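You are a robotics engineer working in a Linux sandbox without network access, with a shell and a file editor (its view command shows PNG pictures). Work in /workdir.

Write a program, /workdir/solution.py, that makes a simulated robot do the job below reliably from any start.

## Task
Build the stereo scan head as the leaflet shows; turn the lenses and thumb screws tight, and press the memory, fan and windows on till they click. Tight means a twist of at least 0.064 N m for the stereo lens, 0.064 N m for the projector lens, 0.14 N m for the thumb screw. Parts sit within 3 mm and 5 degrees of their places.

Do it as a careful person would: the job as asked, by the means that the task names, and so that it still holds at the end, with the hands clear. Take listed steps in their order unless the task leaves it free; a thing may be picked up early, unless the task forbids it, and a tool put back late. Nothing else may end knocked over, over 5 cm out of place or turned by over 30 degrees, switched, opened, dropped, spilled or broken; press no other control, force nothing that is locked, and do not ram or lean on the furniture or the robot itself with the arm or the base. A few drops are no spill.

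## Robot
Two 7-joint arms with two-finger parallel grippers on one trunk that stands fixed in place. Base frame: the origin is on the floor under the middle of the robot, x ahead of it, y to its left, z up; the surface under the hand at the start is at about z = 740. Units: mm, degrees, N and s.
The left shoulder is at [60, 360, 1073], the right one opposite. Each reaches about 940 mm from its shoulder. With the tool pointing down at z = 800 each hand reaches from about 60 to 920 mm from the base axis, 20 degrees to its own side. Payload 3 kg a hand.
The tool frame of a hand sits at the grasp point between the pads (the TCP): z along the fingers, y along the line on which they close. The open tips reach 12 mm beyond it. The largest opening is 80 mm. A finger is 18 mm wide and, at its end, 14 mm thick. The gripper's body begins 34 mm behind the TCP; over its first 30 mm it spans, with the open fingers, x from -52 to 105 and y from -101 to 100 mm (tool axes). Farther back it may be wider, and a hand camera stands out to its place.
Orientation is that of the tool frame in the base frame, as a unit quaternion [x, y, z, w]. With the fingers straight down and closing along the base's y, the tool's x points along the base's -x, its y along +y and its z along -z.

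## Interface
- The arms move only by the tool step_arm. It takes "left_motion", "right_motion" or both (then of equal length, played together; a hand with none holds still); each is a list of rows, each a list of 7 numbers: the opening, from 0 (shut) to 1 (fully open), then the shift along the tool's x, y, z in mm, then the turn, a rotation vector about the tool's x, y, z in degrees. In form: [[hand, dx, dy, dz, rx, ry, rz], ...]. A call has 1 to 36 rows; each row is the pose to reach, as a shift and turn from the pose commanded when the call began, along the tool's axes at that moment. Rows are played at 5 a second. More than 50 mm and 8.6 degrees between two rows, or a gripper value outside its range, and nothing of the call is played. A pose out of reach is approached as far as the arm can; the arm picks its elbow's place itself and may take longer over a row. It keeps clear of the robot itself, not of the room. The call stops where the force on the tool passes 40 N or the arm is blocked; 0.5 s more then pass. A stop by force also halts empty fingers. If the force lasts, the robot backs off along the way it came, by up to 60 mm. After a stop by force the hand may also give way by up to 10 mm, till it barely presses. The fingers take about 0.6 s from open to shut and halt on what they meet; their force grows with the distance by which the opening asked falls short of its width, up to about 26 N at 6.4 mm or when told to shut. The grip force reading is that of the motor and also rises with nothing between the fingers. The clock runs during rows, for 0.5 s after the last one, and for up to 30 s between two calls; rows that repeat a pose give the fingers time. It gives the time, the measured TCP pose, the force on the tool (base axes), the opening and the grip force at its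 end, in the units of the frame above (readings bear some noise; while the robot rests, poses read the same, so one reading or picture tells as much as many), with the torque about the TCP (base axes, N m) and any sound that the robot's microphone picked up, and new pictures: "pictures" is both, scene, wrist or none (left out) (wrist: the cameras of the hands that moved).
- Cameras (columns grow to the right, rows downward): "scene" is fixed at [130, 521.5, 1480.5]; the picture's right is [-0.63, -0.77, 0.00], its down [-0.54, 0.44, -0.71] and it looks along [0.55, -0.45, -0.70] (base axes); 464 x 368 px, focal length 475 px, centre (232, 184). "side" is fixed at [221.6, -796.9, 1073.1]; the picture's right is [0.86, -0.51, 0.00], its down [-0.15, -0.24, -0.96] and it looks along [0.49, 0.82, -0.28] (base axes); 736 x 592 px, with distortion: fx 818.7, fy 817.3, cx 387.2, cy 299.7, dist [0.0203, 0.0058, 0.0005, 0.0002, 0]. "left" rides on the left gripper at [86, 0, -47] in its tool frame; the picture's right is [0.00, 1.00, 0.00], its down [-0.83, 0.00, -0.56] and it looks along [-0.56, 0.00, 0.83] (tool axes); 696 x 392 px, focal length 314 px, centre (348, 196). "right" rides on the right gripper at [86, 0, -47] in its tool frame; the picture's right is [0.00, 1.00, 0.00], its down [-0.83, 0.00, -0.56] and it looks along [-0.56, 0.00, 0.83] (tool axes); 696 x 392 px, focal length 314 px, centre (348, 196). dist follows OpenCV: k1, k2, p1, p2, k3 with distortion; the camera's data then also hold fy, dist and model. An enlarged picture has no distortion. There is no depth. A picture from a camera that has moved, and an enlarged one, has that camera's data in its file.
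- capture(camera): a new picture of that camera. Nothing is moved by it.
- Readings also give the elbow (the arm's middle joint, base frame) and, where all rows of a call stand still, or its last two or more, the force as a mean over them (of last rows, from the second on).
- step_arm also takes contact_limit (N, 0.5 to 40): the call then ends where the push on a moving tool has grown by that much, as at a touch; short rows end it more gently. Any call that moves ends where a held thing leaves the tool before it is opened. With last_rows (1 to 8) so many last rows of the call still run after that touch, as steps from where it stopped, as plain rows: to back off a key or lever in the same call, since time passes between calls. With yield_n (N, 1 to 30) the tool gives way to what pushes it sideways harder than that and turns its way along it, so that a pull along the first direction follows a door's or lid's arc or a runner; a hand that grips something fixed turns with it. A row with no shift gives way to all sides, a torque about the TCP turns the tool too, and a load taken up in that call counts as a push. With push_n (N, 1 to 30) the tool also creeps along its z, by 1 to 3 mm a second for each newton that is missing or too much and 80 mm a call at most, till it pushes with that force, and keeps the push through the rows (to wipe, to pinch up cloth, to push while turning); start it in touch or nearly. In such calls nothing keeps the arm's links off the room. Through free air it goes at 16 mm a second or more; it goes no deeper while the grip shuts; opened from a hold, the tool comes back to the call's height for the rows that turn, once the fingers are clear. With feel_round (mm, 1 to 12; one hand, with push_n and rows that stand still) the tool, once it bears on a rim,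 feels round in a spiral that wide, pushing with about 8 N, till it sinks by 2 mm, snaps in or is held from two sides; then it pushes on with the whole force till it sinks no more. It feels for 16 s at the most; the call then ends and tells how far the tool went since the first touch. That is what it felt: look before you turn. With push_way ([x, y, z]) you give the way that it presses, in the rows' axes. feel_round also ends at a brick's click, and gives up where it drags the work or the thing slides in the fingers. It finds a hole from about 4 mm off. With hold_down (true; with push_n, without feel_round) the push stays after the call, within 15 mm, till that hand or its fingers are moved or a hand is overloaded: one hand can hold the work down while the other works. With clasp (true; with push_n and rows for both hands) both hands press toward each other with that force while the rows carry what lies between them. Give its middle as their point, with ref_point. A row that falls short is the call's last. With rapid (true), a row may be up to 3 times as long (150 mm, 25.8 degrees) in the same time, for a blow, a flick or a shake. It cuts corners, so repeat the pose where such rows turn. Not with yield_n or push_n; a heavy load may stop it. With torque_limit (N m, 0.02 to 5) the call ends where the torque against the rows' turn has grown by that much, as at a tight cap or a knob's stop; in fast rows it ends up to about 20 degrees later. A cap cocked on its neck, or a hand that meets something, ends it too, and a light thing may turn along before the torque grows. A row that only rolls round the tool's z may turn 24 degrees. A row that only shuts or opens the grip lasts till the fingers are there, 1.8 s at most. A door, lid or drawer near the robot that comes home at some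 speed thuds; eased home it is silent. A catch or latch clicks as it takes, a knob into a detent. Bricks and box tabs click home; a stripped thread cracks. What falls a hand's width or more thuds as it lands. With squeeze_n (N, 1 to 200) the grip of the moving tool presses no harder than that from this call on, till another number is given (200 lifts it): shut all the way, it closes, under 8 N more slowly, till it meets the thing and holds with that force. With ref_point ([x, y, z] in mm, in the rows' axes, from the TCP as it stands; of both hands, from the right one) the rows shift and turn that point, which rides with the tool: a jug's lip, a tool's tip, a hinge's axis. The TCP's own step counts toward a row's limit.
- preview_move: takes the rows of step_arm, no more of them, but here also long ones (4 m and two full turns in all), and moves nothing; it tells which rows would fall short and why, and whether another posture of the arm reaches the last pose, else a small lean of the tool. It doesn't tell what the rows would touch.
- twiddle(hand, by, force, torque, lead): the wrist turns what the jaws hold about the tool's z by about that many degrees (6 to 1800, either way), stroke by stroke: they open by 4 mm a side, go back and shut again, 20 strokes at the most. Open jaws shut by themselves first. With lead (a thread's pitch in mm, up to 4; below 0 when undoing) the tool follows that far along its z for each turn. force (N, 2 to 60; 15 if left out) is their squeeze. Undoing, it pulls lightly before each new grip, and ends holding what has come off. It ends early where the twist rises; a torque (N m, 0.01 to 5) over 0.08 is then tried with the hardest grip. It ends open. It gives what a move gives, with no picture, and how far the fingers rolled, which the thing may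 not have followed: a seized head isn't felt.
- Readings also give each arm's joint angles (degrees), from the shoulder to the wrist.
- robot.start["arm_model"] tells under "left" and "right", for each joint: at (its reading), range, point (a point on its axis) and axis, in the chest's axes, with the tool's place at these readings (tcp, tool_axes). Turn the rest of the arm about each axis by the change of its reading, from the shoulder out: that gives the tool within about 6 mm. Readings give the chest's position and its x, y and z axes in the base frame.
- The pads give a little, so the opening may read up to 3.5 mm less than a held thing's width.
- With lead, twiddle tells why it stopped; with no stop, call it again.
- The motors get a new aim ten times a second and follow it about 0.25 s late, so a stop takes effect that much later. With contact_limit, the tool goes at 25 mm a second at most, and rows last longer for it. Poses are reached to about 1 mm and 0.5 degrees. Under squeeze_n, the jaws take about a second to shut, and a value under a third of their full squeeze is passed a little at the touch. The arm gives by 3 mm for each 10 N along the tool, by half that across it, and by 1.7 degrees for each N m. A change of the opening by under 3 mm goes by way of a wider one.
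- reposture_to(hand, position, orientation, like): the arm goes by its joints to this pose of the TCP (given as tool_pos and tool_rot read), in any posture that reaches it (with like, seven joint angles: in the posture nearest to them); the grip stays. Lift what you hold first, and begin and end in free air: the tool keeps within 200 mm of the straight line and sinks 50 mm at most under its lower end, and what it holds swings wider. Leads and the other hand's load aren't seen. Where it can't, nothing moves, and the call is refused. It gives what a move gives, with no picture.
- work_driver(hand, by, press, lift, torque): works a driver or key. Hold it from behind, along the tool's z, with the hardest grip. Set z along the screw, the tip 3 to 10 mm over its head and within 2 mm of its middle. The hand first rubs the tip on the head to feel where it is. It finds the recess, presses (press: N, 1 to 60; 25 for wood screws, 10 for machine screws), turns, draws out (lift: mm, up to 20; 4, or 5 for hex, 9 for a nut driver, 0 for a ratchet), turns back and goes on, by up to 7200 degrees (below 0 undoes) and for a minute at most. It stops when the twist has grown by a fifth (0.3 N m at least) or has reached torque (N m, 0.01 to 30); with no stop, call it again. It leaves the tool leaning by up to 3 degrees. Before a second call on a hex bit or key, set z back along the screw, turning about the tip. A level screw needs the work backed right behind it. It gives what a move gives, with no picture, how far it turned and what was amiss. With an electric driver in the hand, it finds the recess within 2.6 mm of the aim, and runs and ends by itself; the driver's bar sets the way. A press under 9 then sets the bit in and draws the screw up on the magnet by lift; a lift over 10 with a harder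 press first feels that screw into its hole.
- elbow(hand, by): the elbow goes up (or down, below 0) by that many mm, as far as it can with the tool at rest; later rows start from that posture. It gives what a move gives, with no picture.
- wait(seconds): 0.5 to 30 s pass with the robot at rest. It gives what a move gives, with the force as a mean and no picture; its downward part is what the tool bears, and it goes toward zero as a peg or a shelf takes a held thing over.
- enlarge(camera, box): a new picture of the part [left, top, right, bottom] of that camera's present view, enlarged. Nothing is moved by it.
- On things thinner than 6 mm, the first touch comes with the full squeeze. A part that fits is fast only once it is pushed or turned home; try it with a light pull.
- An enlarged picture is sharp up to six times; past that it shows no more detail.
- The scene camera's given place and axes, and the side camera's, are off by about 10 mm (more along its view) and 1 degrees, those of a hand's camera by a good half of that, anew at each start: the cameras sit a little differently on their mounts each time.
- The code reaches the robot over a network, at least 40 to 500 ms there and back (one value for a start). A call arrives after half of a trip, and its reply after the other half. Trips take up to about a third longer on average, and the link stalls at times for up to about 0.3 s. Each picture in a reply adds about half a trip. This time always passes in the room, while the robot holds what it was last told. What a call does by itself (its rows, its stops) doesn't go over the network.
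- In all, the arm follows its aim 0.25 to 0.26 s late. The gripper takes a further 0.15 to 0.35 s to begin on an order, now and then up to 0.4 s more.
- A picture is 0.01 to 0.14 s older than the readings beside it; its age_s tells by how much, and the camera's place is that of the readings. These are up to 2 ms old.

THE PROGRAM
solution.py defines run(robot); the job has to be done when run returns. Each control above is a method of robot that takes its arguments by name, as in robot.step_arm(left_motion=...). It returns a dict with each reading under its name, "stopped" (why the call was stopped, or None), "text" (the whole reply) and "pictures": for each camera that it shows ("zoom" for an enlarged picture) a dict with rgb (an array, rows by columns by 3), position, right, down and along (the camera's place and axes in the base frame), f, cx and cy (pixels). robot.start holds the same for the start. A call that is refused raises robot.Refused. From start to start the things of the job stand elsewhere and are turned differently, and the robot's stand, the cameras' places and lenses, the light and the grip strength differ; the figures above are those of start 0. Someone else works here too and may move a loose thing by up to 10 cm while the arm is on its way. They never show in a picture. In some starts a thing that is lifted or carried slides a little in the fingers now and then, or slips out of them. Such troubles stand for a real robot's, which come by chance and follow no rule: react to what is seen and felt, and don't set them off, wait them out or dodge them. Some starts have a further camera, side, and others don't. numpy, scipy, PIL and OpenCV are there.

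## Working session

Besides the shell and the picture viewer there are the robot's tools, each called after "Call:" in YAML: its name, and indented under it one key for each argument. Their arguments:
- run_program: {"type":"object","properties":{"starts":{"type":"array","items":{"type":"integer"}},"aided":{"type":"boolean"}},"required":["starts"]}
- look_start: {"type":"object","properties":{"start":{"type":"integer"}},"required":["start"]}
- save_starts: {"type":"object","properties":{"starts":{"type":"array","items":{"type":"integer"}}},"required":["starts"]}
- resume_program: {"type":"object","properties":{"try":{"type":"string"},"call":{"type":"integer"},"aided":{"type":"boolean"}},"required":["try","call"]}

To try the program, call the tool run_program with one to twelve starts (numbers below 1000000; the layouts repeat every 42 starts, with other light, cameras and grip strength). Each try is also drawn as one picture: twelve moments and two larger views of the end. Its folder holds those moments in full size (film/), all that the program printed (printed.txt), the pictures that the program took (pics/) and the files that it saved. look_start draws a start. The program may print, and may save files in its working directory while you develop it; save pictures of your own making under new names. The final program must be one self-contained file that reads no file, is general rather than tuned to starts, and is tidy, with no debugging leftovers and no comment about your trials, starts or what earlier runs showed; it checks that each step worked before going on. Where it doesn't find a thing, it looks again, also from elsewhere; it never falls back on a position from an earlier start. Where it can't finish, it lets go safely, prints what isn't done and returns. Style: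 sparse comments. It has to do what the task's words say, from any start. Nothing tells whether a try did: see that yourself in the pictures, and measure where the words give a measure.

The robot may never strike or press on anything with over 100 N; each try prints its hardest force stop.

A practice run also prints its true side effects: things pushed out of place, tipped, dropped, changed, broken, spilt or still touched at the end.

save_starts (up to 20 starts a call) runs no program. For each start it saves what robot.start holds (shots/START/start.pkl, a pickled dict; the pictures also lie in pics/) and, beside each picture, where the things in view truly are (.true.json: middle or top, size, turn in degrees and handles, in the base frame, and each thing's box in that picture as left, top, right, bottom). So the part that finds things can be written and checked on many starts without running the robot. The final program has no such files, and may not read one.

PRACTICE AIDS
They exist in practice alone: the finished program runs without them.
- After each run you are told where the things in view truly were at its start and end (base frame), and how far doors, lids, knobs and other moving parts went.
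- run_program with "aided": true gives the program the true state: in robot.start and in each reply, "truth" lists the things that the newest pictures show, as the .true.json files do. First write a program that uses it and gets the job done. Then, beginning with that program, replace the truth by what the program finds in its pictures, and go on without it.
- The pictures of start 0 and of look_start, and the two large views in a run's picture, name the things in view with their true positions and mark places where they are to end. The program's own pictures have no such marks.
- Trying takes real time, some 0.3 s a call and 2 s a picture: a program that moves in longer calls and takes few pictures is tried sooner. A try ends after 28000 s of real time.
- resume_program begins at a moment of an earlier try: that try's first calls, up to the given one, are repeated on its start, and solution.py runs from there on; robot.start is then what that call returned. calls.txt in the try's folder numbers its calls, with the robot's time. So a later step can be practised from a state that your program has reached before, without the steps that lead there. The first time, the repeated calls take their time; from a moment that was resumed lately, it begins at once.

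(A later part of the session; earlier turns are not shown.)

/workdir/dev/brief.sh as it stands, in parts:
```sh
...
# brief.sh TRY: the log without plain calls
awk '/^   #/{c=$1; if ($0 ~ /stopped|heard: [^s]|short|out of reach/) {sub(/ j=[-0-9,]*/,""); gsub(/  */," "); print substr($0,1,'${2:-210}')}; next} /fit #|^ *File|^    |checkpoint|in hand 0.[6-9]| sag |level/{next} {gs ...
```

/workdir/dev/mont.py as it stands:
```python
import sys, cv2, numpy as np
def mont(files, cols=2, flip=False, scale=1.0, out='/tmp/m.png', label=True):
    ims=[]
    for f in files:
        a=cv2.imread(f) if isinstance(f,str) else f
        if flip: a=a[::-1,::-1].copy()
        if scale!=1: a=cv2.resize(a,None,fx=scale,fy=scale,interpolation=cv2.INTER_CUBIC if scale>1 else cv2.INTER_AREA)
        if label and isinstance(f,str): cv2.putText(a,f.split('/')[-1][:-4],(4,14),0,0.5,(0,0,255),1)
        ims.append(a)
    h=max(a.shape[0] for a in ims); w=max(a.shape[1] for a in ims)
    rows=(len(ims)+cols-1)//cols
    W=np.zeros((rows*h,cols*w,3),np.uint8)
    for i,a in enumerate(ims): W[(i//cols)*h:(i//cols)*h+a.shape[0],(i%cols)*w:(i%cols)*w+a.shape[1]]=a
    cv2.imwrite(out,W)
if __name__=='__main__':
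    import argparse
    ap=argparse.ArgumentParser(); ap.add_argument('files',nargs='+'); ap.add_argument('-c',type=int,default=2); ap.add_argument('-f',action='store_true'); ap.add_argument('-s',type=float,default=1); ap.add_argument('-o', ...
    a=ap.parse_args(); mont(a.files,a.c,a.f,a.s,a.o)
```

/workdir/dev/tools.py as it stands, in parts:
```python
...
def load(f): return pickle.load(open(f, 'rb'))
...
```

View /workdir/runs/036_start56/film.png

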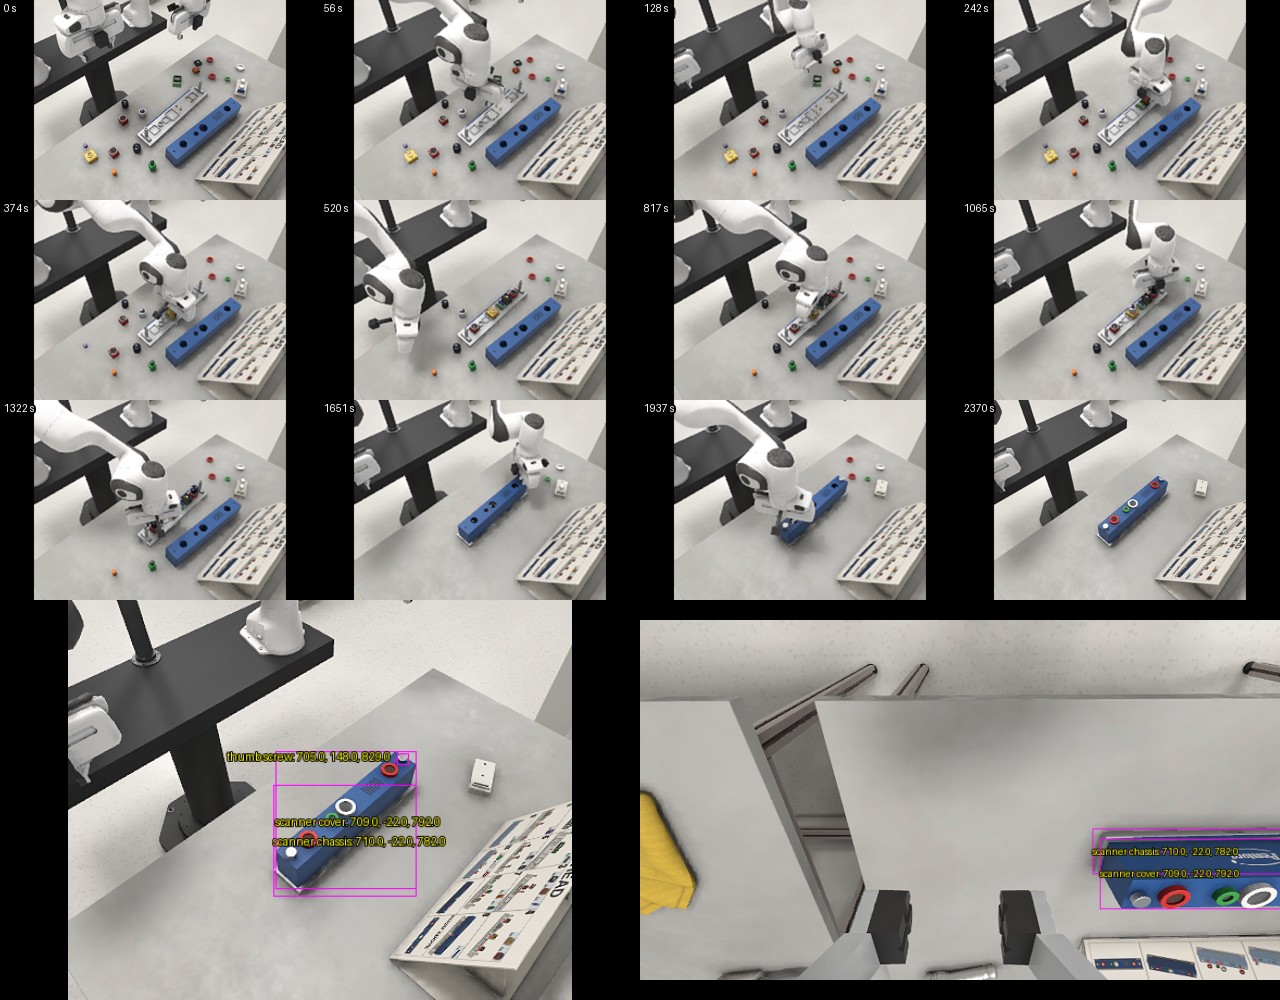

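```bash
cd /workdir && sed -n 755,775p runs/036_start54/log.txt | sed 's/ j=[-0-9,]*//' | cut -c1-330; echo; sed -n 757,772p runs/036_start55/log.txt | sed 's/ j=[-0-9,]*//' | cut -c1-330; echo; sed -n 792,806p runs/036_start58/log.txt | sed 's/ j=[-0-9,]*//' | cut -c1-330
```

```text
   #634 step_arm l 4  t=1932 p=[643.9 109.6 850.1] F=[-0.2  1.2  0. ] M=0.020 g=31 w=35.2 
   #635 step_arm l 4  t=1934 p=[643.3 108.4 850.2] F=[-0.2  0.7 -0.5] M=-0.010 g=31 w=35.2 
   #636 step_arm l 4  t=1935 p=[643.3 108.6 848.7] F=[-0.8  0.  -0.1] M=-0.020 g=31 w=35.2 
   #637 step_arm l 4  t=1937 p=[643.2 108.2 850.2] F=[-0.3 -0.4 -0.9] M=0.020 g=31 w=35.2 
   #638 step_arm l 4  t=1939 p=[643.2 108.2 850.2] F=[-0.1 -0.5 -0.2] M=0.030 g=31 w=35.2 
   #639 step_arm l 4  t=1940 p=[643.4 108.2 850.5] F=[ 0.7  0.2 -0.3] M=0.000 g=31 w=35.2 
   #640 step_arm l 12 {'push_n': 4, 'yield_n': 1.5} t=1943 p=[644.3 108.2 843.7] F=[-0.3  0.2  3.8] M=0.020 g=31 w=35.2 
   level [0.02 0.67 0.2 ] [ 0.31 -0.27  0.39]
   #641 step_arm l 6 {'push_n': 8} t=1945 p=[644.3 108.2 843.6] F=[0.6 0.  8.3] M=0.010 g=31 w=35.2 
   #642 step_arm l 6 {'push_n': 14} t=1947 p=[644.5 108.2 841.9] F=[-1.6  0.5 14.1] M=-0.030 g=30 w=34.8 heard: snap
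   #643 step_arm l 5 {'push_n': 1} t=1949 p=[644.5 108.2 841.9] F=[ 3.3 -2.2  1.8] M=-0.010 g=31 w=34.8 
   #644 step_arm l 3  t=1950 p=[643.5 108.8 841.3] F=[0.5 0.  0. ] M=-0.010 g=0 w=46.8 stops so far: 1, the hardest at 40 N | stopped in row 1 (left hand): the force on the tool passed its limit at 40 N (the readings are from after the stop); the commanded pose is now the measured one
   #645 step_arm l 7  t=1952 p=[643.7 107.3 886.9] F=[-0.3  0.5  0.5] M=0.000 g=0 w=42.5 stops so far: 1, the hardest at 40 N
      fit #646 ['RED'] moved [ 0.52 -0.33  0.  ] [-0.  0. -0.] support 0.71 1.00
   left [0.44 0.56] 0 0.71
== checkpoint left red window call 646
white window / white window final left 5.99 [-0. -0. 18.] (array([-0.,  0.,  0.]), -45.00000000192589) 7 41.00 None
   #647 step_arm l 15  t=1957 p=[783.9 396.2 801.7] F=[ 0.  -0.7 -0.1] M=0.010 g=0 w=54.6 stops so far: 1, the hardest at 40 N
      fit #648 ['WHITE'] moved [ 0.06 -0.21  0.  ] [ 0. -0.  0.] support 0.88 1.00
   #649 step_arm l 10 {'contact_limit': 8} t=1961 p=[784.1 393.9 758.8] F=[-0.5  0.6 -0.5] M=0.000 g=0 w=54.6 stops so far: 1, the hardest at 40 N
   #650 step_arm l 4  t=1962 p=[782.3 393.7 757.5] F=[0.2 0.6 0. ] M=-0.010 g=0 w=54.6 stops so far: 1, the hardest at 40 N

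   #628 step_arm l 4  t=1891 p=[658.5   0.5 849.8] F=[ 0.8 -0.6 -0.3] M=-0.010 g=24 w=39.9 
   #629 step_arm l 4  t=1892 p=[659.1   1.3 850. ] F=[0.4 0.2 0. ] M=0.000 g=24 w=39.9 
   #630 step_arm l 4  t=1894 p=[658.4   1.8 849.9] F=[ 0.6 -0.2 -0.1] M=0.010 g=24 w=39.9 
   #631 step_arm l 12 {'push_n': 4, 'yield_n': 1.5} t=1897 p=[658.8   1.6 843.4] F=[-0.6  0.   4.6] M=-0.030 g=24 w=39.9 
   level [-0.52  0.54  0.3 ] [ 0.23 -0.03  0.2 ]
   #632 step_arm l 6 {'push_n': 8} t=1899 p=[658.8   1.5 843.3] F=[-1.9 -0.3  8. ] M=0.010 g=24 w=39.9 
   #633 step_arm l 6 {'push_n': 14} t=1901 p=[658.6   1.7 841.9] F=[-6.5  4.3 14.3] M=0.000 g=24 w=39.9 heard: snap
   #634 step_arm l 5 {'push_n': 1} t=1902 p=[658.6   1.7 841.9] F=[ 1.  -2.8  0.2] M=0.030 g=24 w=39.9 
   #635 step_arm l 3  t=1903 p=[658.8   2.  841.6] F=[-0.5  0.3 -0.1] M=0.040 g=0 w=51.8 stops so far: 1, the hardest at 40 N | stopped in row 2 (left hand): the force on the tool passed its limit at 40 N (the readings are from after the stop); the commanded pose is now the measured one
   #636 step_arm l 7  t=1905 p=[658.3   2.8 887.6] F=[ 0.4  0.9 -0.1] M=0.010 g=0 w=47.5 stops so far: 1, the hardest at 40 N
      fit #637 ['WHITE'] moved [ 1.12 -0.02  0.  ] [ 0. -0. -0.] support 0.85 1.00
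   left [0.58 0.23] 0 0.85
== checkpoint white window call 637
green window / green window final left 6.01 [-0. -0. 18.] (array([-0.,  0.,  0.]), -45.00000000028849) 7 27.00 None
   #638 step_arm l 17  t=1910 p=[775.  358.9 801.4] F=[0.1 0.5 0.1] M=0.010 g=0 w=40.7 stops so far: 1, the hardest at 40 N
      fit #639 ['GREEN'] moved [ 0.14 -0.04 -0.  ] [0. 0. 0.] support 0.87 1.00

      fit #672 ['COVER'] moved [-0.16  0.39  0.  ] [0. 0. 0.] support 0.79 0.23
   #673 step_arm l 7 {'contact_limit': 6} t=2193 p=[696.4 110.7 849.8] F=[-0.2  0.3 -0.9] M=0.020 g=24 w=35.1 
   #674 step_arm l 12 {'push_n': 4, 'yield_n': 1.5} t=2197 p=[697.2 110.2 843.1] F=[ 0.3 -0.5  3.4] M=-0.020 g=24 w=35.1 
   level [0.51 0.72 0.4 ] [ 0.3  -0.16 -0.01]
   #675 step_arm l 6 {'push_n': 8} t=2199 p=[697.6 109.8 842.9] F=[-2.5  0.6  9.1] M=0.020 g=24 w=35.1 
   #676 step_arm l 6 {'push_n': 14} t=2201 p=[697.2 110.1 841.5] F=[-4.8  1.7 15.2] M=0.020 g=23 w=34.8 heard: snap
   #677 step_arm l 5 {'push_n': 1} t=2203 p=[697.2 110.1 841.5] F=[ 1.9 -2.6  1.2] M=0.040 g=23 w=34.8 
   #678 step_arm l 3  t=2204 p=[697.1 110.6 841.4] F=[-0.2 -0.1  0.7] M=0.030 g=0 w=43.0 stops so far: 1, the hardest at 40 N | stopped in row 1 (left hand): the force on the tool passed its limit at 40 N (the readings are from after the stop); the commanded pose is now the measured one
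   #679 step_arm l 7  t=2206 p=[698.5 110.6 886.3] F=[-0.1 -0.4  1. ] M=-0.020 g=0 w=43.0 stops so far: 1, the hardest at 40 N
      fit #680 ['RED'] moved [-0.24 -0.61  0.  ] [-0.  0. -0.] support 0.75 1.00
   left [0.39 0.07] 0 0.75
== checkpoint left red window call 680
white window / white window final left 5.98 [-0. -0. 18.] (array([ 0., -0.,  0.]), -45.000000001820354) 7 41.00 None
   #681 step_arm l 15  t=2211 p=[736.  427.7 803.8] F=[-0.3 -1.2 -0.3] M=-0.020 g=0 w=54.9 stops so far: 1, the hardest at 40 N
      fit #682 ['WHITE'] moved [0.43 0.39 0.  ] [ 0. -0. -0.] support 0.87 1.00
```

```bash
cd /workdir && cat src/c_things.py; awk '/^slide \//,/checkpoint slide/' runs/036_start53/log.txt | sed 's/ j=[-0-9,]*//' | cut -c1-200
```

```text
# ---------------------------------------------------------------- the kit

class Kind:
    """A sort of part. `period` is the turn after which it looks the same (0: round). `cue` is its colour, the height
    at which that shows and the least share of the outline that it fills. `grip` is the place along x, the lowest and
    highest level for the pads, and the widths across y and, if it may be held that way too, across x."""

    def __init__(self, name, shapes, period, cue, grip=None, mute=(), gap=1.5):
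        self.name, self.period, self.cue, self.grip = name, period, cue, grip
        self.model = Model(shapes, mute, gap)
        self.solids = self.model.solids
        self.round = all(s[0] == 'rod' for s in self.solids)
        self.height = max(s[6] for s in self.solids)
        self.radius = max(math.hypot(abs(s[1]) + s[3], abs(s[2]) + s[4]) if s[0] == 'box' else abs(s[1]) + s[3] for s in self.solids)
        self.skin = np.concatenate([p for s in self.solids for z in s[5:] for p, _ in outline(s, z, 4)])


def pocket(w, d, x):
    return [box(w + 6.7, d + 6.7, 16, 23, x), rect(w + 2.8, d + 2.8, 23, x)]


def window(name, outer, inner, colour):
    return Kind(name, [rod(outer, 5, 13), ring(inner, 13)], 0, (colour, 11, 0.3), (0, 6, 13, 2 * outer, 2 * outer), [rod(outer - 5, 0, 5)])


TRIM = [rect(300, 5.5, 16, 0, -35.75)] + [rod(3.75, 16, 24.8, x, y) for x, y in ((-96, -16), (-96, 16), (-28, 9), (-28, -16))]
CHASSIS = Kind('chassis', TRIM + [box(379.4, 77.4, 0, 16), rod(11.4, 16, 26, 89), ring(9.4, 26, 89)]
               + pocket(30, 30, -125) + pocket(30, 30, 125) + pocket(38, 42, 18) + pocket(22, 22, 58)
               + [s for k in (-1, 1) for s in (rod(7, 28, 83.7, 170 * k), box(15, 50.8, 16, 22, 173.4 * k))],
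               360, ('blue', 16, 0), None, [box(11, 45, 22, 28, 173.4 * k) for k in (-1, 1)], 2.0)
COVER = Kind('cover', [box(369, 58, 0, 73)] + [ring(r, 73, x) for r, x in ((2.6, -170), (14, -125), (16, 18), (9, 58), (14, 125), (2.6, 170))],
             360, ('blue', 55, 0.6), (0, 45, 73, 58, None), gap=2.0)
BOARD = Kind('processor board', [box(78, 42, 0, 1.6), box(33.6, 33.6, 1.6, 11, -13), box(8.1, 37.1, 1.6, 9.3, 22),
                                 ring(2.15, 1.6, -34, -16), ring(2.15, 1.6, 34, 9)], 360, ('green', 2, 0.2), (-13, 3, 11, 33.6, None))
SINK = Kind('heat sink', [box(28, 27.8, 1, 20)], 180, ('orange', 15, 0.35), (0, 9.5, 20, 28, 28), gap=1.0)
FAN = Kind('fan', [box(32.7, 32.7, 0, 12), ring(5, 12.6)], 90, ('black', 10, 0.5), (0, 2, 12, 32.7, 32.7))
MEMORY = Kind('memory module', [box(3, 32, 0, 24)], 180, ('blue', 16, 0.15), (0, 10, 24, None, 3), gap=1.0)
SCREW = Kind('thumb screw', [rod(10.6, 15.2, 24.4), rod(2, 0.8, 12)], 0, ('white', 24, 0), (0, 13.5, 24.4, 21.2, 21.2), [rod(5.3, 12, 15.2)], 1.0)
RACK = Kind('rack', [box(100, 48, 0, 18.2, -38), box(10.8, 39.7, 18.2, 25)], 360, ('blue', 34, 0), gap=2.0)
FULL_RACK = Kind('rack', RACK.solids + [box(3, 32, 25, 42), rod(10.6, 21.4, 30.6, -36), rod(10.6, 21.4, 30.6, -76)], 360, ('blue', 34, 0.02))
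PROJECTOR = Kind('pattern projector', [box(37.3, 41.3, 0.9, 24), rod(11, 24, 30)], 180, ('yellow', 18, 0.4), (0, 9, 23.8, 42, 38))
CAMERA = Kind('camera module', [box(29.3, 29.3, 0.9, 26.4), rod(15, 26.6, 31.8), ring(12.9, 31.8)], 90, ('red', 16, 0.08), (0, 9, 26, 30, 30))
SLIDE = Kind('stripe slide', [rod(7, 1, 14.8), ring(5.5, 15)], 180, ('purple', 9, 0.15), (0, 7.5, 15, 14, 14), gap=1.0)
LENS = Kind('stereo lens', [rod(14.9, 3.6, 34), ring(12.2, 34)], 0, ('black', 20, 0.4), (0, 21, 34, 29.5, 29.5), [rod(12.5, 0, 3.6)])
BEAM_LENS = Kind('projector lens', [rod(15.5, 0, 34), ring(11.8, 34)], 0, ('dark', 34, 0.05), (0, 21, 34, 31, 31))
CARTRIDGE = Kind('drying cartridge', [rod(8, 0, 29.8)], 0, ('orange', 18, 0.5), (0, 14, 30, 16, 16), gap=1.0)
TEXTURE = Kind('texture camera', [box(21.5, 21.5, 0.8, 40), rod(7, 40, 57)], 90, ('green', 24, 0.25), (0, 20, 40, 22, 22))
RED = window('red window', 18.5, 11.5, 'red')
GREEN = window('green window', 13.5, 6.6, 'green')
WHITE = window('white window', 20.5, 13.6, 'white')
RACKED = MEMORY, SCREW  # these cannot stand by themselves

LEAFLET = Model([rect(420, 300, 0, 0, 150)] + [rect(w, 262.5, 0, 0, 138.8) for w in (201.7, 403.4)]
                + [rect(403.4, 87.5, 0, 0, 138.8), rect(0, 262.5, 0, 0, 138.8)], gap=6.0)

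HUES = {'red': (-20, 11), 'orange': (11, 36), 'yellow': (36, 62), 'green': (85, 165), 'blue': (198, 238), 'purple': (250, 300)}


# ---------------------------------------------------------------- finding things

def colour_mask(view, colour):
    if colour not in view.masks:
        hue, saturation, value = view.hsv
        if colour in ('dark', 'black'):
            mask = (value < (0.62 if colour == 'dark' else 0.38)) & ((saturation < 0.45) | (value < 0.25))
        elif colour == 'white':
            level = cv2.medianBlur(np.clip(value * 128, 0, 255).astype(np.uint8), 81) / 128
            mask = (value > 1.12 * level) & (saturation < 0.2)
        else:
            low, high = HUES[colour]
            mask = ((hue - low) % 360 < high - low) & (saturation > 0.38) & (value > 0.15)
        view.masks[colour] = mask.astype(np.uint8)
    return view.masks[colour]


def colour_share(kind, T, views, colour):
    """How much of the thing's outline has the colour, in the view that shows most."""
    shares = [0.0]
    for v in views:
        points = apply(T, kind.skin)
        if v.shows(points).mean() > 0.6:
            inside = np.zeros(v.size[::-1], np.uint8)
            cv2.fillConvexPoly(inside, cv2.convexHull(np.round(v.project(points)).astype(np.int32)), 1)
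            shares.append(colour_mask(v, colour)[inside > 0].mean())
    return max(shares)


def right_colour(kind, T, views):
    if kind is BEAM_LENS and colour_share(kind, T, views, 'black') > 0.45:
        return False
    return kind.radius > 100 or colour_share(kind, T, views, kind.cue[0]) >= kind.cue[2]


def plan_view(view, colour, z):
    """The colour's mask as seen from above at height z, 1 mm a pixel, and the place of its first pixel."""
    corner = np.array([440.0, -620.0])
    grid = np.stack(np.meshgrid(corner[0] + np.arange(540), corner[1] + np.arange(1240), [z], indexing='ij'), -1)[:, :, 0]
    uv = view.project(grid)
    near = np.linalg.norm(grid - view.camera[:3, 3], axis=-1) < 2.6 * (view.camera[2, 3] - z)
    inside = near & ((uv >= 0) & (uv < view.size - 1)).all(-1)
    return sample(colour_mask(view, colour), uv) * inside.astype(np.uint8), corner


def disc(size):
    return cv2.getStructuringElement(cv2.MORPH_ELLIPSE, (size, size))


def bars(mask, corner, z, length):
    """Poses of the long blobs in a plan view."""
    count, labels, stats, _ = cv2.connectedComponentsWithStats(mask)
    for i in range(1, count):
        if stats[i, 2:4].max() > 0.35 * length:
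            points = np.argwhere(labels == i) + corner
            middle = points.mean(0)
            way = np.linalg.eigh(np.cov(points.T))[1][:, 1]
            along = (points - middle) @ way
            yaw = math.degrees(math.atan2(way[1], way[0]))
            for end in (along.min() + length / 2, along.max() - length / 2):
                yield pose(*(middle + end * way), z, -90 + wrap(yaw + 90, 180))


def guesses(kind, view, floor):
    """Rough poses at which the view's colours suggest the thing."""
    colour, height, _ = kind.cue
    mask, corner = plan_view(view, colour, floor + height)
    if kind is CHASSIS:
        thin = mask & ~cv2.dilate(cv2.morphologyEx(mask, cv2.MORPH_OPEN, disc(15)), disc(7))
        return [T @ pose(0, 35.75) for T in bars(cv2.dilate(thin, disc(5)), corner, floor, 304)]
    if kind is COVER:
        return list(bars(cv2.morphologyEx(cv2.dilate(mask, disc(5)), cv2.MORPH_OPEN, disc(21)), corner, floor, 385))
    _, _, stats, middles = cv2.connectedComponentsWithStats(cv2.morphologyEx(mask, cv2.MORPH_CLOSE, disc(5)))
    largest = 5 * kind.radius + 2 * kind.height
    return [pose(*(m[::-1] + corner), floor, -90) for s, m in zip(stats[1:], middles[1:]) if s[4] > 25 and s[2:4].max() < largest]


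def settle(kind, T, views, radius, span):
    """Searches round a rough pose, over turns up to `span`, and fits."""
    views = [v for v in views if v.shows(apply(T, kind.skin)).mean() > (0.25 if kind.radius < 70 else 0.05)]
    if not views:
        return T, 0.0
    stride = math.degrees(2.5 / kind.radius)
    span = 0 if kind.round else min(span, kind.period / 2)
    T = search(kind.model, T, views, radius, 2.0 if radius > 5 else 1.0, np.arange(-(span // stride), span // stride + 1) * stride)
    T = fit(kind.model, T, views)
    return T, support(kind.model, T, views)[0]


def find(kind, views, floor, allowed=lambda T: True, span=50):
    """Likely poses of the thing with their scores, the best first."""
    tried, found = [], []
    for view in views:
        for T in guesses(kind, view, floor):
            if not allowed(T) or any(distance(T, A) < 8 and abs(yaw_of(T) - yaw_of(A)) < 2 for A in tried):
                continue
            tried.append(T)
            big = kind.radius > 100
            T, score = settle(kind, T, views, 20 if big else 14, 3 if big else span)
            if score > 0.3 and allowed(T) and right_colour(kind, T, views):
                found.append((score, T))
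    best = []
    for score, T in sorted(found, key=lambda f: -f[0]):
        if all(np.linalg.norm(T[:2, 3] - B[:2, 3]) > kind.radius for _, B in best):
            best.append((score, T))
    return best


def calibrate(views, T):
    """Fits the views' camera mount on the bare chassis, first by its coloured trim, and gives the chassis' pose."""
    trim, coloured = Model(TRIM, CHASSIS.solids[4:], 1.0), [v.colours_only() for v in views]
    for radius in (20, 6):
        alone = [search(trim, T, [v], radius, 1.5, np.arange(-2, 2.1, 0.5)) for v in coloured]
        T = adjust(trim, T, coloured, (3, 3, 2, 1.5, 1), alone)
    return adjust(CHASSIS.model, T, views, (1.5, 1.2, 1.2, 1, 1, 0.8, 0.7, 0.6, 0.6))


def find_leaflet(views):
    T = search(LEAFLET, pose(920, 40, TABLE + 7, -90) @ turn([60, 0, 0]), views, 120, 5.0, range(-15, 16, 3))
    return fit(LEAFLET, T, views, reaches=(6, 4, 2.5, 2))


def along_stripes(kind, T, view):
    """The pose of the slide or the heat sink, turned so that its y runs along its stripes or fins."""
    if kind not in (SLIDE, SINK):
        return T
    axis = np.linspace(-0.65, 0.65, 81) * kind.radius
    grid = np.stack(np.meshgrid(axis, axis, [kind.height]), -1)[:, :, 0]
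    dy, dx = np.gradient(sample(view.tone, view.project(apply(T, grid)))[..., 0])
    across = np.angle(((dx + 1j * dy) ** 2)[np.hypot(grid[..., 0], grid[..., 1]) < axis[-1]].sum(), deg=True) / 2
    return T @ pose(yaw=across if kind is SLIDE else 90 * round(across / 90))
slide / stripe slide final right 7.08 [-0.76  0.2  20.24] (array([-4.83,  1.29,  0.  ]), 74.99999999705085) 7 14 None
   #191 step_arm r 11  t=400 p=[ 582.9 -311.5  804. ] F=[-0.4  0.2  0.9] M=-0.030 g=0 w=27.6 
      fit #192 ['SLIDE'] moved [ 0.43 -0.39 -0.  ] [-0.  0.  0.] support 0.89 1.00
slide / stripe slide final right 7.32 [-0.56  0.56 20.24] (array([-4.96,  0.65,  0.  ]), 82.57973958129143) 7 14 None
   #193 step_arm r 5  t=405 p=[ 583.8 -311.4  804.4] F=[ 1.2 -0.1  0.8] M=0.010 g=0 w=27.6 
      fit #194 ['SLIDE'] moved [ 0.33  0.09 -0.  ] [-0.  0.  0.] support 0.89 1.00
   #195 step_arm r 10 {'contact_limit': 8} t=408 p=[ 584.6 -311.1  760.6] F=[ 0.2 -0.1  0.8] M=0.000 g=0 w=27.6 
   #196 step_arm r 4  t=410 p=[ 584.6 -311.   760.6] F=[-0.7  0.1  0.8] M=0.010 g=0 w=27.6 
   #197 step_arm r 4  t=411 p=[ 584.6 -311.   760.6] F=[-0.4 -0.1  0.3] M=0.010 g=0 w=27.6 
   #198 step_arm r 4  t=413 p=[ 584.  -311.5  759.6] F=[-0.1 -0.2 -0.4] M=0.010 g=0 w=27.6 
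   #199 step_arm r 3  t=414 p=[ 583.8 -311.2  759.6] F=[-0.6  0.   0.3] M=-0.010 g=22 w=12.8 
      fit #200 ['SLIDE'] moved [ 0.08 -0.    0.69] [-0.1  -0.39  0.  ] support 0.88 0.63
   in hand 0.88
   #201 step_arm r 7 {'contact_limit': 10} t=417 p=[ 583.6 -312.   785.5] F=[ 0.2 -0.1  0. ] M=0.010 g=22 w=12.8 
   #202 step_arm r 21  t=422 p=[681.6 -37.  841.2] F=[0.  0.5 0.6] M=-0.010 g=22 w=12.8 
      fit #203 ['SLIDE'] moved [-0.01 -0.01 -0.22] [-0. -0. -0.] support 0.91 0.63
   sag 0.22 0.91
      fit #204 ['PROJECTOR'] moved [ 0.01 -0.34  0.  ] [0.   0.   0.65] support 0.77 0.78
   #205 step_arm r 7 {'contact_limit': 6} t=425 p=[680.9 -36.9 808.9] F=[-0.1  0.2 -0.1] M=0.000 g=22 w=12.8 
   #206 step_arm r 4  t=427 p=[681.8 -36.3 808.8] F=[-0.8 -0.2  0.5] M=0.000 g=22 w=12.8 
   #207 step_arm r 4  t=428 p=[681.2 -35.4 808.7] F=[-0.3 -0.5  0.2] M=-0.010 g=22 w=12.8 
   #208 step_arm r 4  t=430 p=[680.3 -35.7 808.8] F=[-0.6  0.1 -0.3] M=0.030 g=22 w=12.8 
   #209 step_arm r 4  t=431 p=[680.5 -35.8 808.8] F=[ 0.6  0.1 -0.4] M=0.020 g=22 w=12.8 
   #210 step_arm r 15 {'push_n': 4, 'yield_n': 1.5} t=435 p=[680.6 -35.8 799.4] F=[1.2 1.1 4.3] M=0.020 g=22 w=13.1 
   level [-0.17 -0.25  0.3 ] [-0.33  0.06  0.19]
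   #211 step_arm r 5 {'push_n': 1} t=437 p=[680.6 -35.9 799.5] F=[-0.3  0.4  0. ] M=-0.020 g=22 w=13.1 
   #212 step_arm r 3  t=438 p=[679.8 -36.5 798.5] F=[0.4 0.5 0.7] M=-0.040 g=0 w=21.4 
   #213 step_arm r 7  t=440 p=[679.7 -35.7 843. ] F=[ 0.7 -0.9  0.8] M=0.000 g=0 w=21.0 
      fit #214 ['SLIDE'] moved [-0.69  0.34  0.  ] [0. 0. 0.] support 0.93 0.73
   left [-0.75  0.07] 1.46 0.93
== checkpoint slide call 214
```

```bash
cd /workdir && ls runs/036_start53 | grep -v -E "^(v|s|ck_)[0-9]" ; cat dev/offline.py; for s in 52 53 54 55 56 57 58 59 60 61; do awk -v s=$s '/window \/ /{w=1; nm=$1" "$2} w&&/push_n.: 1}/{f=1; a=$0; next} f{ match(a,/p=\[[^]]*\]/); pa=substr(a,RSTART,RLENGTH); match(a,/F=\[[^]]*\]/); fa=substr(a,RSTART,RLENGTH); match($0,/p=\[[^]]*\]/); pb=substr($0,RSTART,RLENGTH); match($0,/F=\[[^]]*\]/); fb=substr($0,RSTART,RLENGTH); match($0,/w=[0-9.]*/); print s, nm, pa, fa, pb, fb, substr($0,RSTART,RLENGTH), ($0~/passed its limit/)?"STOP":""; f=0}' runs/036_start$s/log.txt; done
```

```text
calls.txt
film
film.png
log.txt
pics
printed.txt
solution.py
survey.pkl
import glob, json, pickle, types, sys
exec(''.join(open(f).read() for f in sorted(glob.glob('/workdir/src/*.py'))))
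np.set_printoptions(precision=2, suppress=True, linewidth=200)
note = print
KINDS = {n: x for n, x in list(globals().items()) if isinstance(x, Kind)}
def load_job(path, start=0):
    S = pickle.load(open(path, 'rb'))
    job = Job(types.SimpleNamespace(start=pickle.load(open('/workdir/shots/%d/start.pkl' % start, 'rb'))))
    for n, d in S['things']:
        t = Thing(KINDS[n], d['T']); vars(t).update(d); job.things.append(t)
    job.named = {k: job.things[i] for k, i in S['named'].items()}
    for a, d in zip(job.arms, S['arms']): vars(a).update(d)
    vars(job).update(S['other'])
    return job
def load_view(path):
    picture, mount, blockers, fits = pickle.load(open(path, 'rb'))
    v = View(picture, mount, blockers); v.fits = fits
    return v
def draw(v, items, scale=1):
    im = cv2.resize(v.rgb.astype(np.uint8)[:, :, ::-1], None, fx=scale, fy=scale, interpolation=cv2.INTER_CUBIC)
    for model, T in items:
        for p in Edges(model, T, v).uv:
            cv2.circle(im, tuple(int(x) for x in np.round(((p + 0.5) * scale - 0.5) * 16)), 14, (255, 0, 255), -1, cv2.LINE_AA, 4)
    return im
sys.path.insert(0, '/workdir/dev')
from mont import mont
52 left red p=[661.3 154.4 841.7] F=[-0.1  0.6  1.8] p=[661.2 154.3 841.4] F=[-0.7 -0.6  1.2] w=43.2 
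52 white window p=[666.6  11.1 841.9] F=[ 0.4 -0.4 -0.7] p=[666.6  11.2 841.9] F=[0.7 0.5 0.6] w=47.3 
52 green window p=[666.9 -25.5 843.8] F=[ 3.5 -1.7 -0.9] p=[667.  -24.8 843.1] F=[-0.7  0.6 -0.5] w=33.1 
52 right red p=[670.1 -94.9 842.1] F=[-0.7  0.7  0.9] p=[670.3 -94.8 842.2] F=[ 0.3 -0.5 -0.1] w=44.3 
53 left red p=[711.4 103.6 842.5] F=[ 0.5 -0.4 -1.5] p=[711.4 103.6 842.5] F=[0.3 0.2 0.3] w=44.0 
53 white window p=[681.1 -35.2 842.1] F=[-1.9 -1.4  1.4] p=[682.1 -34.8 842.2] F=[-1.  -0.3  0.5] w=46.6 
53 green window p=[672.5 -74.4 842.4] F=[-3.4 -0.6  1.4] p=[673.2 -74.1 842.5] F=[-0.1 -0.6  0.5] w=33.2 
53 right red p=[ 658.4 -140.9  842.1] F=[ 1.6 -2.7  0.6] p=[ 658.7 -139.9  841.4] F=[0.6 0.1 0.5] w=43.7 
54 left red p=[644.5 108.2 841.9] F=[ 3.3 -2.2  1.8] p=[643.5 108.8 841.3] F=[0.5 0.  0. ] w=46.8 STOP
54 white window p=[678.4 -30.3 842.9] F=[1.3 2.8 0.2] p=[677.7 -30.8 842.9] F=[-0.1 -0.1 -0.6] w=47.3 
54 green window p=[688.3 -69.4 842.5] F=[-0.4  2.4  0.5] p=[687.8 -69.9 842.5] F=[ 0.3 -0.6 -0.3] w=33.1 
54 right red p=[ 703.8 -134.4  843.5] F=[-2.2  2.2  1.3] p=[ 703.1 -133.7  843.5] F=[-0.8 -0.5 -1.3] w=43.9 
55 left red p=[660.3 144.7 842.1] F=[0.8 0.  0.6] p=[660.2 144.8 842.1] F=[-0.5  0.6  0.1] w=42.9 
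55 white window p=[658.6   1.7 841.9] F=[ 1.  -2.8  0.2] p=[658.8   2.  841.6] F=[-0.5  0.3 -0.1] w=51.8 STOP
55 green window p=[658.  -38.8 841.7] F=[-0.4  0.5 -0.4] p=[658.1 -38.7 841.6] F=[ 0.5 -0.6  0.2] w=33.6 
55 right red p=[ 657.  -105.2  842.1] F=[ 2.6 -2.3 -0.6] p=[ 656.8 -104.9  841.4] F=[0.2 0.  0.2] w=42.7 
56 left red p=[706.3 102.5 843.2] F=[-1.4 -0.7 -0.3] p=[706.3 102.6 843.2] F=[0.3 0.9 0.2] w=43.8 
56 white window p=[709.9 -40.2 842.5] F=[-0.4 -0.3  0.7] p=[709.8 -40.2 842.5] F=[0.  0.6 0.4] w=47.5 
56 green window p=[710.8 -80.4 842.1] F=[-4.2  1.4  0.8] p=[710.9 -80.4 842. ] F=[-0.3  0.2  0.6] w=33.0 
56 right red p=[ 711.9 -145.3  844.3] F=[-0.6  0.2  0.4] p=[ 711.9 -145.3  844.3] F=[ 0.4  0.1 -0.1] w=43.8 
57 left red p=[699.2 112.9 842.2] F=[ 0.7  0.  -0.3] p=[699.  112.9 841.4] F=[-0.6 -0.4  0.5] w=43.5 
57 white window p=[708.7 -30.  842.4] F=[ 0.5 -2.1  0.6] p=[708.4 -29.5 841.7] F=[-0.4 -0.4 -0.1] w=46.9 
57 green window p=[711.4 -69.6 842. ] F=[0.  0.  0.9] p=[711.4 -69.6 841.9] F=[-0.7  0.   0.1] w=33.2 
57 right red p=[ 715.2 -134.6  844. ] F=[-1.2  0.2  0.5] p=[ 715.2 -134.6  843.9] F=[ 0.   0.5 -0.1] w=43.8 
58 left red p=[697.2 110.1 841.5] F=[ 1.9 -2.6  1.2] p=[697.1 110.6 841.4] F=[-0.2 -0.1  0.7] w=43.0 STOP
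58 white window p=[689.2 -32.8 841.4] F=[ 2.9 -0.9  0. ] p=[688.5 -32.  841.4] F=[ 0.8  0.2 -0.1] w=46.7 
58 green window p=[687.2 -72.6 842.4] F=[ 2.3 -1.4  1.8] p=[686.5 -71.8 841.3] F=[0.7 0.4 0.4] w=34.1 
58 right red p=[ 683.2 -138.5  842.6] F=[2.2 1.  2.7] p=[ 683.2 -138.6  842.6] F=[ 0.4  0.5 -0.6] w=42.9 
59 left red p=[653.3 113.4 842.3] F=[-1.   0.6  0.3] p=[653.3 113.4 842.3] F=[ 0.7 -0.2 -0.1] w=42.7 
59 white window p=[665.8 -29.4 842.2] F=[-0.6 -0.3  0.1] p=[665.8 -29.4 842.2] F=[ 0.4 -0.8 -0.4] w=46.3 
59 green window p=[669.4 -69.  843.1] F=[-0.1  0.2  0.7] p=[669.4 -69.1 843.2] F=[ 0.3  0.3 -0.5] w=33.1 
59 right red p=[ 675.1 -135.8  842.1] F=[ 1.  -2.2  0.1] p=[ 674.9 -134.7  841.9] F=[-0.4 -0.8  0.1] w=44.2 
60 left red p=[686.5 108.7 841.8] F=[-1.1  0.1  0. ] p=[686.5 108.7 841.8] F=[-0.3  0.1 -0.4] w=43.9 
60 white window p=[646.6 -28.2 843. ] F=[2.2 1.5 0.8] p=[646.1 -28.5 842.5] F=[-0.3 -0.4  0.1] w=46.6 
60 green window p=[635.8 -67.2 841.4] F=[-0.5 -0.9  0. ] p=[635.8 -67.2 841.3] F=[ 0.9 -0.9  0.2] w=33.2 
60 right red p=[ 617.2 -131.4  842.1] F=[ 1.5 -1.8  2.1] p=[ 616.6 -130.9  841.4] F=[0.1 0.2 0.6] w=43.0 
61 left red p=[711.  125.5 842.2] F=[ 1.4 -1.4  1.6] p=[710.5 126.6 841.4] F=[0.5 0.8 0.3] w=42.6 
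61 white window p=[718.7 -17.7 842.7] F=[-2.1  1.2  1.8] p=[718.3 -17.3 842.4] F=[0.9 0.4 0.4] w=46.9 
61 green window p=[720.7 -57.7 842.9] F=[ 0.  -0.5  0.1] p=[720.7 -57.7 842.9] F=[-0.1 -0.3 -0.1] w=33.8 
61 right red p=[ 723.8 -123.2  844.2] F=[ 2.8 -2.6  0.6] p=[ 723.4 -122.3  843.7] F=[-1.  -0.5 -0.2] w=43.8 
```

```bash
cd /workdir && grep -l "passed its limit" runs/02[5-9]_*/log.txt runs/03*/log.txt | while read f; do echo $f; grep -B1 "passed its limit" $f | sed 's/ j=[-0-9,]*//' | cut -c1-150; done | head -80
```

```text
runs/029_start10/log.txt
   #329 step_arm r 4  t=1077 p=[668.9 -96.8 816.9] F=[0.1 0.4 0.2] w=45.2 
   #330 twiddle r  {'by': 720, 'force': 15, 'torque': 0.1024, 'lead': 0.9} t=1085 p=[668.2 -97.  818.3] F=[-0.4  0.2  0.3] w=45.2 stops so far: 1, the
runs/031_start42/log.txt
REGRIP the cover is not where it was
   #543 step_arm l 19  t=1572 p=[522.2  -1.3 844.3] F=[-4.1  0.6 -2.4] w=20.9 stops so far: 1, the hardest at 40 N | stopped in row 17 (left hand): th
--
   #553 step_arm l 15  t=1599 p=[539.4 364.5 824.6] F=[-0.4 -0.4  1.1] w=80.1 stops so far: 1, the hardest at 40 N
   #555 step_arm l 18  t=1604 p=[520.2 332.9 841.2] F=[ 0.8 -1.3  2.5] w=79.7 stops so far: 2, the hardest at 40 N | stopped in row 17 (left hand): th
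--
   #557 reposture_to l  {'position': [479.0, 429.8, 1030.3], 'like': [-9.457887206911087, 0, 0, 120, 0, 60, -9.338470982169326], 'orientation': [0.0, 
   #558 step_arm l 23  t=1618 p=[515.1 322.  843. ] F=[-0.1 -0.3  0.3] w=80.1 stops so far: 3, the hardest at 40 N | stopped in row 22 (left hand): th
runs/035_start43/log.txt
REGRIP the cover is not where it was
   #408 step_arm l 19  t=889 p=[517.9   0.4 852.1] F=[-6.7  4.4  1.5] M=0.000 g=44 w=20.4 stops so far: 1, the hardest at 43 N | stopped in row 17 (le
runs/036_start54/log.txt
   #643 step_arm l 5 {'push_n': 1} t=1949 p=[644.5 108.2 841.9] F=[ 3.3 -2.2  1.8] M=-0.010 g=31 w=34.8 
   #644 step_arm l 3  t=1950 p=[643.5 108.8 841.3] F=[0.5 0.  0. ] M=-0.010 g=0 w=46.8 stops so far: 1, the hardest at 40 N | stopped in row 1 (left h
runs/036_start55/log.txt
   #634 step_arm l 5 {'push_n': 1} t=1902 p=[658.6   1.7 841.9] F=[ 1.  -2.8  0.2] M=0.030 g=24 w=39.9 
   #635 step_arm l 3  t=1903 p=[658.8   2.  841.6] F=[-0.5  0.3 -0.1] M=0.040 g=0 w=51.8 stops so far: 1, the hardest at 40 N | stopped in row 2 (left
runs/036_start58/log.txt
   #677 step_arm l 5 {'push_n': 1} t=2203 p=[697.2 110.1 841.5] F=[ 1.9 -2.6  1.2] M=0.040 g=23 w=34.8 
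   #678 step_arm l 3  t=2204 p=[697.1 110.6 841.4] F=[-0.2 -0.1  0.7] M=0.030 g=0 w=43.0 stops so far: 1, the hardest at 40 N | stopped in row 1 (left
```

```bash
cd /workdir && cat src/e_plan.py
```

```text
# ---------------------------------------------------------------- planning

BODY = np.concatenate([patch(np.linspace(-32, 32, 8), np.linspace(-101, 101, 25), [-34]),
                       patch([-32, 32], np.linspace(-101, 101, 25), [-60]),
                       patch([-52, -42], np.linspace(-32, 32, 8), [-55]), patch([42, 52, 62], [-6, 6], [-52]),
                       patch(np.linspace(70, 102, 5), np.linspace(-20, 20, 5), [-35]), patch([108], [-20, 0, 20], [-58, -75]),
                       patch([-52], [-32, 0, 32], [-90]), patch([-32, 32], np.linspace(-101, 101, 9), [-100])]
                      + [outline(ring(50, z), z, 25)[0][0] for z in (-125, -160)])
WRIST = 65 * unit(patch([-1, 0, 1], [-1, 0, 1], [-0.7]))
PITCHES = sorted(range(-35, 36, 5), key=abs)
STROKE = 120  # degrees that the wrist turns a thread at a time
MARGINS = ((7, 0), (3.5, 1.5), (2, 4))  # room beside each pad before it closes, and what that costs


@functools.lru_cache(None)
def hand_skin(width):
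    """Points on the underside of the gripper's body, the camera and the fingers, in the tool frame."""
    half, parts = width / 2, [BODY]
    for k in (-1, 1):
        parts += [patch([-9, 0, 9], k * (half + np.array([0, 7, 14])), [12, 3]),
                  patch([-10, 0, 10], k * (half + np.array([2, 10, 18])), [-8]),
                  patch([-10.5, 0, 10.5], k * (half + np.array([4, 15, 26])), [-20])]
    return np.concatenate(parts)


def hand_solids(width):
    half = width / 2
    fingers = [s for k in (-1, 1) for s in (box(18, 14, -6, 12, 0, k * (half + 7)), box(21, 22, -34, -6, 0, k * (half + 15)))]
    return fingers + [box(64, 202, -100, -34), box(20, 64, -90, -55, -42), box(40, 12, -70, -52, 52), box(38, 40, -75, -35, 89), rod(50, -260, -100)]


class Thing:
    def __init__(self, kind, T):
        self.kind, self.T = kind, T
        self.stood = None  # its last place on the table

    @property
    def stands(self):
        return tilt_of(self.T) < 1

    @property
    def middle(self):
        return apply(self.T, [0, 0, self.kind.height / 2])

    def covers(self, point):
        x, y, _ = apply(inv(self.T), point)
        return any(abs(x - s[1]) < s[3] + 3 and abs(y - s[2]) < s[4] + 3 for s in self.kind.solids)


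class Obstacles:
    """Things, the table and the slanting leaflet. What stands upright counts as solid down to the table."""

    def __init__(self, things, leaflet=None):
        self.leaflet, self.bodies = leaflet, []
        for thing in things:
            solids, skin = thing.kind.solids, apply(thing.T, thing.kind.skin)
            if tilt_of(thing.T) < 5:
                solids = [(*s[:5], TABLE - 50 - thing.T[2, 3], s[6]) for s in solids]
            self.bodies.append((inv(thing.T), solids, skin.min(0) - [25, 25, np.inf], skin.max(0) + 25))

    def clearance(self, points):
        """The least distance of each set of points (the last but one axis) from any obstacle."""
        least = points[..., 2] - TABLE
        if self.leaflet is not None:
            q = apply(inv(self.leaflet), points)
            least = np.minimum(least, np.maximum(q[..., 2], np.abs(q[..., 0]) - 215) - 4)
        flat, gaps = points.reshape(-1, 3), least.ravel()
        low, high = flat.min(0), flat.max(0)
        for frame, solids, start, end in self.bodies:
            if (low < end).all() and (high > start).all():
                near = np.flatnonzero(((flat > start) & (flat < end)).all(1))
                gaps[near] = np.minimum(gaps[near], signed_distance(solids, apply(frame, flat[near])))
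        return gaps.reshape(least.shape).min(-1)


def grasp_pose(kind, yaw, tips, pitch):
    """The hand in the part's frame, with the pads' lowest corner at the level `tips`."""
    x, _, top = kind.grip[:3]
    middle = (tips + min(top, tips + 18)) / 2
    G = hand_pose((x, 0, middle), yaw, pitch)
    level = tips + 12 * math.cos(math.radians(pitch)) + 9 * abs(math.sin(math.radians(pitch)))
    return G @ pose(z=(level - middle) / G[2, 2])


def backed(H, by):
    """The hand drawn up by so much, without shifting across its pads."""
    return pose(*by * unit([0, 0, 1] - H[2, 1] * H[:3, 1])) @ H


def clears(kind, G):
    """Whether the gripper's body and the camera stay off the part itself."""
    return Obstacles([Thing(kind, pose(z=TABLE))]).clearance(apply(raised(G, TABLE), BODY)) > 3


def grip_width(kind, yaw):
    return kind.grip[3] if yaw % 180 < 45 else kind.grip[4]


def stance_cost(arm, hands, width, obstacles, least=0.4):
    """What it costs to have the hand at each of these poses with that opening."""
    cost = np.array([abs(arm.wrist_turn(H)) / 150 + 3 / arm.spare_reach(H) if arm.reaches(H) else np.inf for H in hands])
    able = np.isfinite(cost)
    if able.any():
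        skin = hand_skin(width)
        room = obstacles.clearance(np.array([np.r_[apply(H, skin), arm.wrist(H) + WRIST] for H in np.array(hands)[able]]))
        cost[able] += np.where(room > least, 8 * np.exp(-room / 2.5), np.inf)
    return cost


Plan = collections.namedtuple('Plan', 'cost arm grasp goal width margin handover loose', defaults=(None,) * 7)
NO_PLAN = Plan(np.inf)


def cheapest(plans):
    return min(plans, key=lambda p: p.cost, default=NO_PLAN)


def plan(arm, kind, start, goal, obstacles, pitches=PITCHES):
    """The cheapest grasp that serves both at `start` and at `goal`. For a part with no front the goal's yaw is chosen."""
    low, top = kind.grip[1:3]
    yaws = [y for y in range(0, 360, 15 if kind.round else 90) if grip_width(kind, y)]
    best = NO_PLAN
    for pitch in pitches:
        for tips in np.arange(low, max(top - 6.5, low) + 0.1, 2.0):
            fixed = abs(pitch) / 6 + max(0, 14 - (top - tips)) ** 2 / 25
            for width in {grip_width(kind, yaw) for yaw in yaws}:
                if fixed >= best.cost:
                    continue
                ways = [grasp_pose(kind, yaw, tips, pitch) for yaw in yaws if grip_width(kind, yaw) == width]
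                ways = [G for G in ways if clears(kind, G)]
                put = stance_cost(arm, [goal @ G for G in ways], width + 6, obstacles)
                for margin, penalty in MARGINS:
                    if not ways or fixed + penalty + put.min() >= best.cost:
                        continue
                    take = stance_cost(arm, [start @ G for G in ways], min(width + 2 * margin, 80), obstacles)
                    total = take[:, None] + put + fixed + penalty
                    if kind.period:
                        total[~np.eye(len(ways), dtype=bool)] = np.inf
                    i, j = np.unravel_index(total.argmin(), total.shape)
                    if total[i, j] < best.cost:
                        best = Plan(total[i, j], arm, ways[i], goal @ ways[j] @ inv(ways[i]), width, margin)
    return best


def plan_strokes(arm, kind, T, tips, obstacles):
    """An upright grasp from which the open fingers can turn by a whole stroke without touching anything."""
    grasps = [grasp_pose(kind, yaw, tips, 0) for yaw in range(0, 360, 15)]
    cost = stance_cost(arm, [T @ G for G in grasps], kind.grip[3] + 16, obstacles)
    cost = np.max([np.roll(cost, k) for k in range(STROKE // 15 + 1)], axis=0)
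    return cheapest([NO_PLAN, Plan(cost.min(), arm, grasps[cost.argmin()], T, kind.grip[3], 7)])


def plan_stretch(arm, start, obstacles):
    """A grasp for a cover beyond upright reach: off its middle, or with the hand rolled across its top."""
    best = NO_PLAN
    for u in (0, 30, 60):
        for roll in range(0, 21, 2):
            fixed = u / 40 + roll / 3
            if fixed < best.cost:
                rolled = pose(-arm.sign * u, 0, 63) @ turn([roll, 0, 0]) @ pose(z=-63)
                grasps = [rolled @ grasp_pose(COVER, yaw, tips, pitch) for yaw in (0, 180) for pitch in PITCHES for tips in (52, 56)]
                grasps = [G for G in grasps if clears(COVER, G)]
                cost = stance_cost(arm, [start @ G for G in grasps], 76, obstacles) + fixed
                if cost.min() < best.cost:
                    best = Plan(cost.min(), arm, grasps[cost.argmin()], None, 58 + roll / 5, 8)
    return best
```

```bash
cd /workdir && cat > /tmp/sl.py <<'E'
import sys, glob, pickle, re, numpy as np, math
def yaw(T): return math.degrees(math.atan2(T[1,0],T[0,0]))
w=lambda a,p:(a+p/2)%p-p/2
for s in range(52,62):
    cks=sorted(glob.glob('runs/036_start%d/ck_*.pkl'%s))
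    for c in cks:
        S=pickle.load(open(c,'rb'))
        if 'slide' in S['named']:
            T={k:S['things'][i][1]['T'] for k,i in S['named'].items()}
            ch=yaw(T['chassis'])
            print(s,c[-10:],'chassis %.2f'%ch,'proj %+.2f'%w(yaw(T['projector'])-ch,180),'slide %+.2f'%w(yaw(T['slide'])-ch,180), 'cams %+.2f %+.2f'%(w(yaw(T['left camera'])-ch,90),w(yaw(T['right camera'])-ch,90)))
            break
E
python3 /tmp/sl.py; cat runs/036_start53/printed.txt | head; ls runs/036_start53/pics | wc -l
```

```text
52 ck_231.pkl chassis -88.00 proj +0.84 slide -0.47 cams +0.12 +0.21
53 ck_214.pkl chassis -102.27 proj +0.53 slide +2.64 cams -0.13 -0.54
54 ck_221.pkl chassis -76.05 proj -0.05 slide +0.60 cams +0.10 -0.07
55 ck_224.pkl chassis -90.73 proj -0.06 slide +0.68 cams -0.24 -0.44
56 ck_273.pkl chassis -88.52 proj -0.51 slide -0.37 cams -0.68 -0.13
57 ck_204.pkl chassis -86.43 proj +0.60 slide +2.11 cams -0.19 -0.16
58 ck_234.pkl chassis -92.99 proj -0.23 slide -0.83 cams -0.63 +0.26
59 ck_226.pkl chassis -84.70 proj -0.05 slide +0.21 cams +0.03 -0.17
60 ck_214.pkl chassis -105.94 proj +0.15 slide +0.31 cams -0.01 -0.27
61 ck_210.pkl chassis -87.28 proj -0.09 slide +0.22 cams -0.16 +0.23
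258
```

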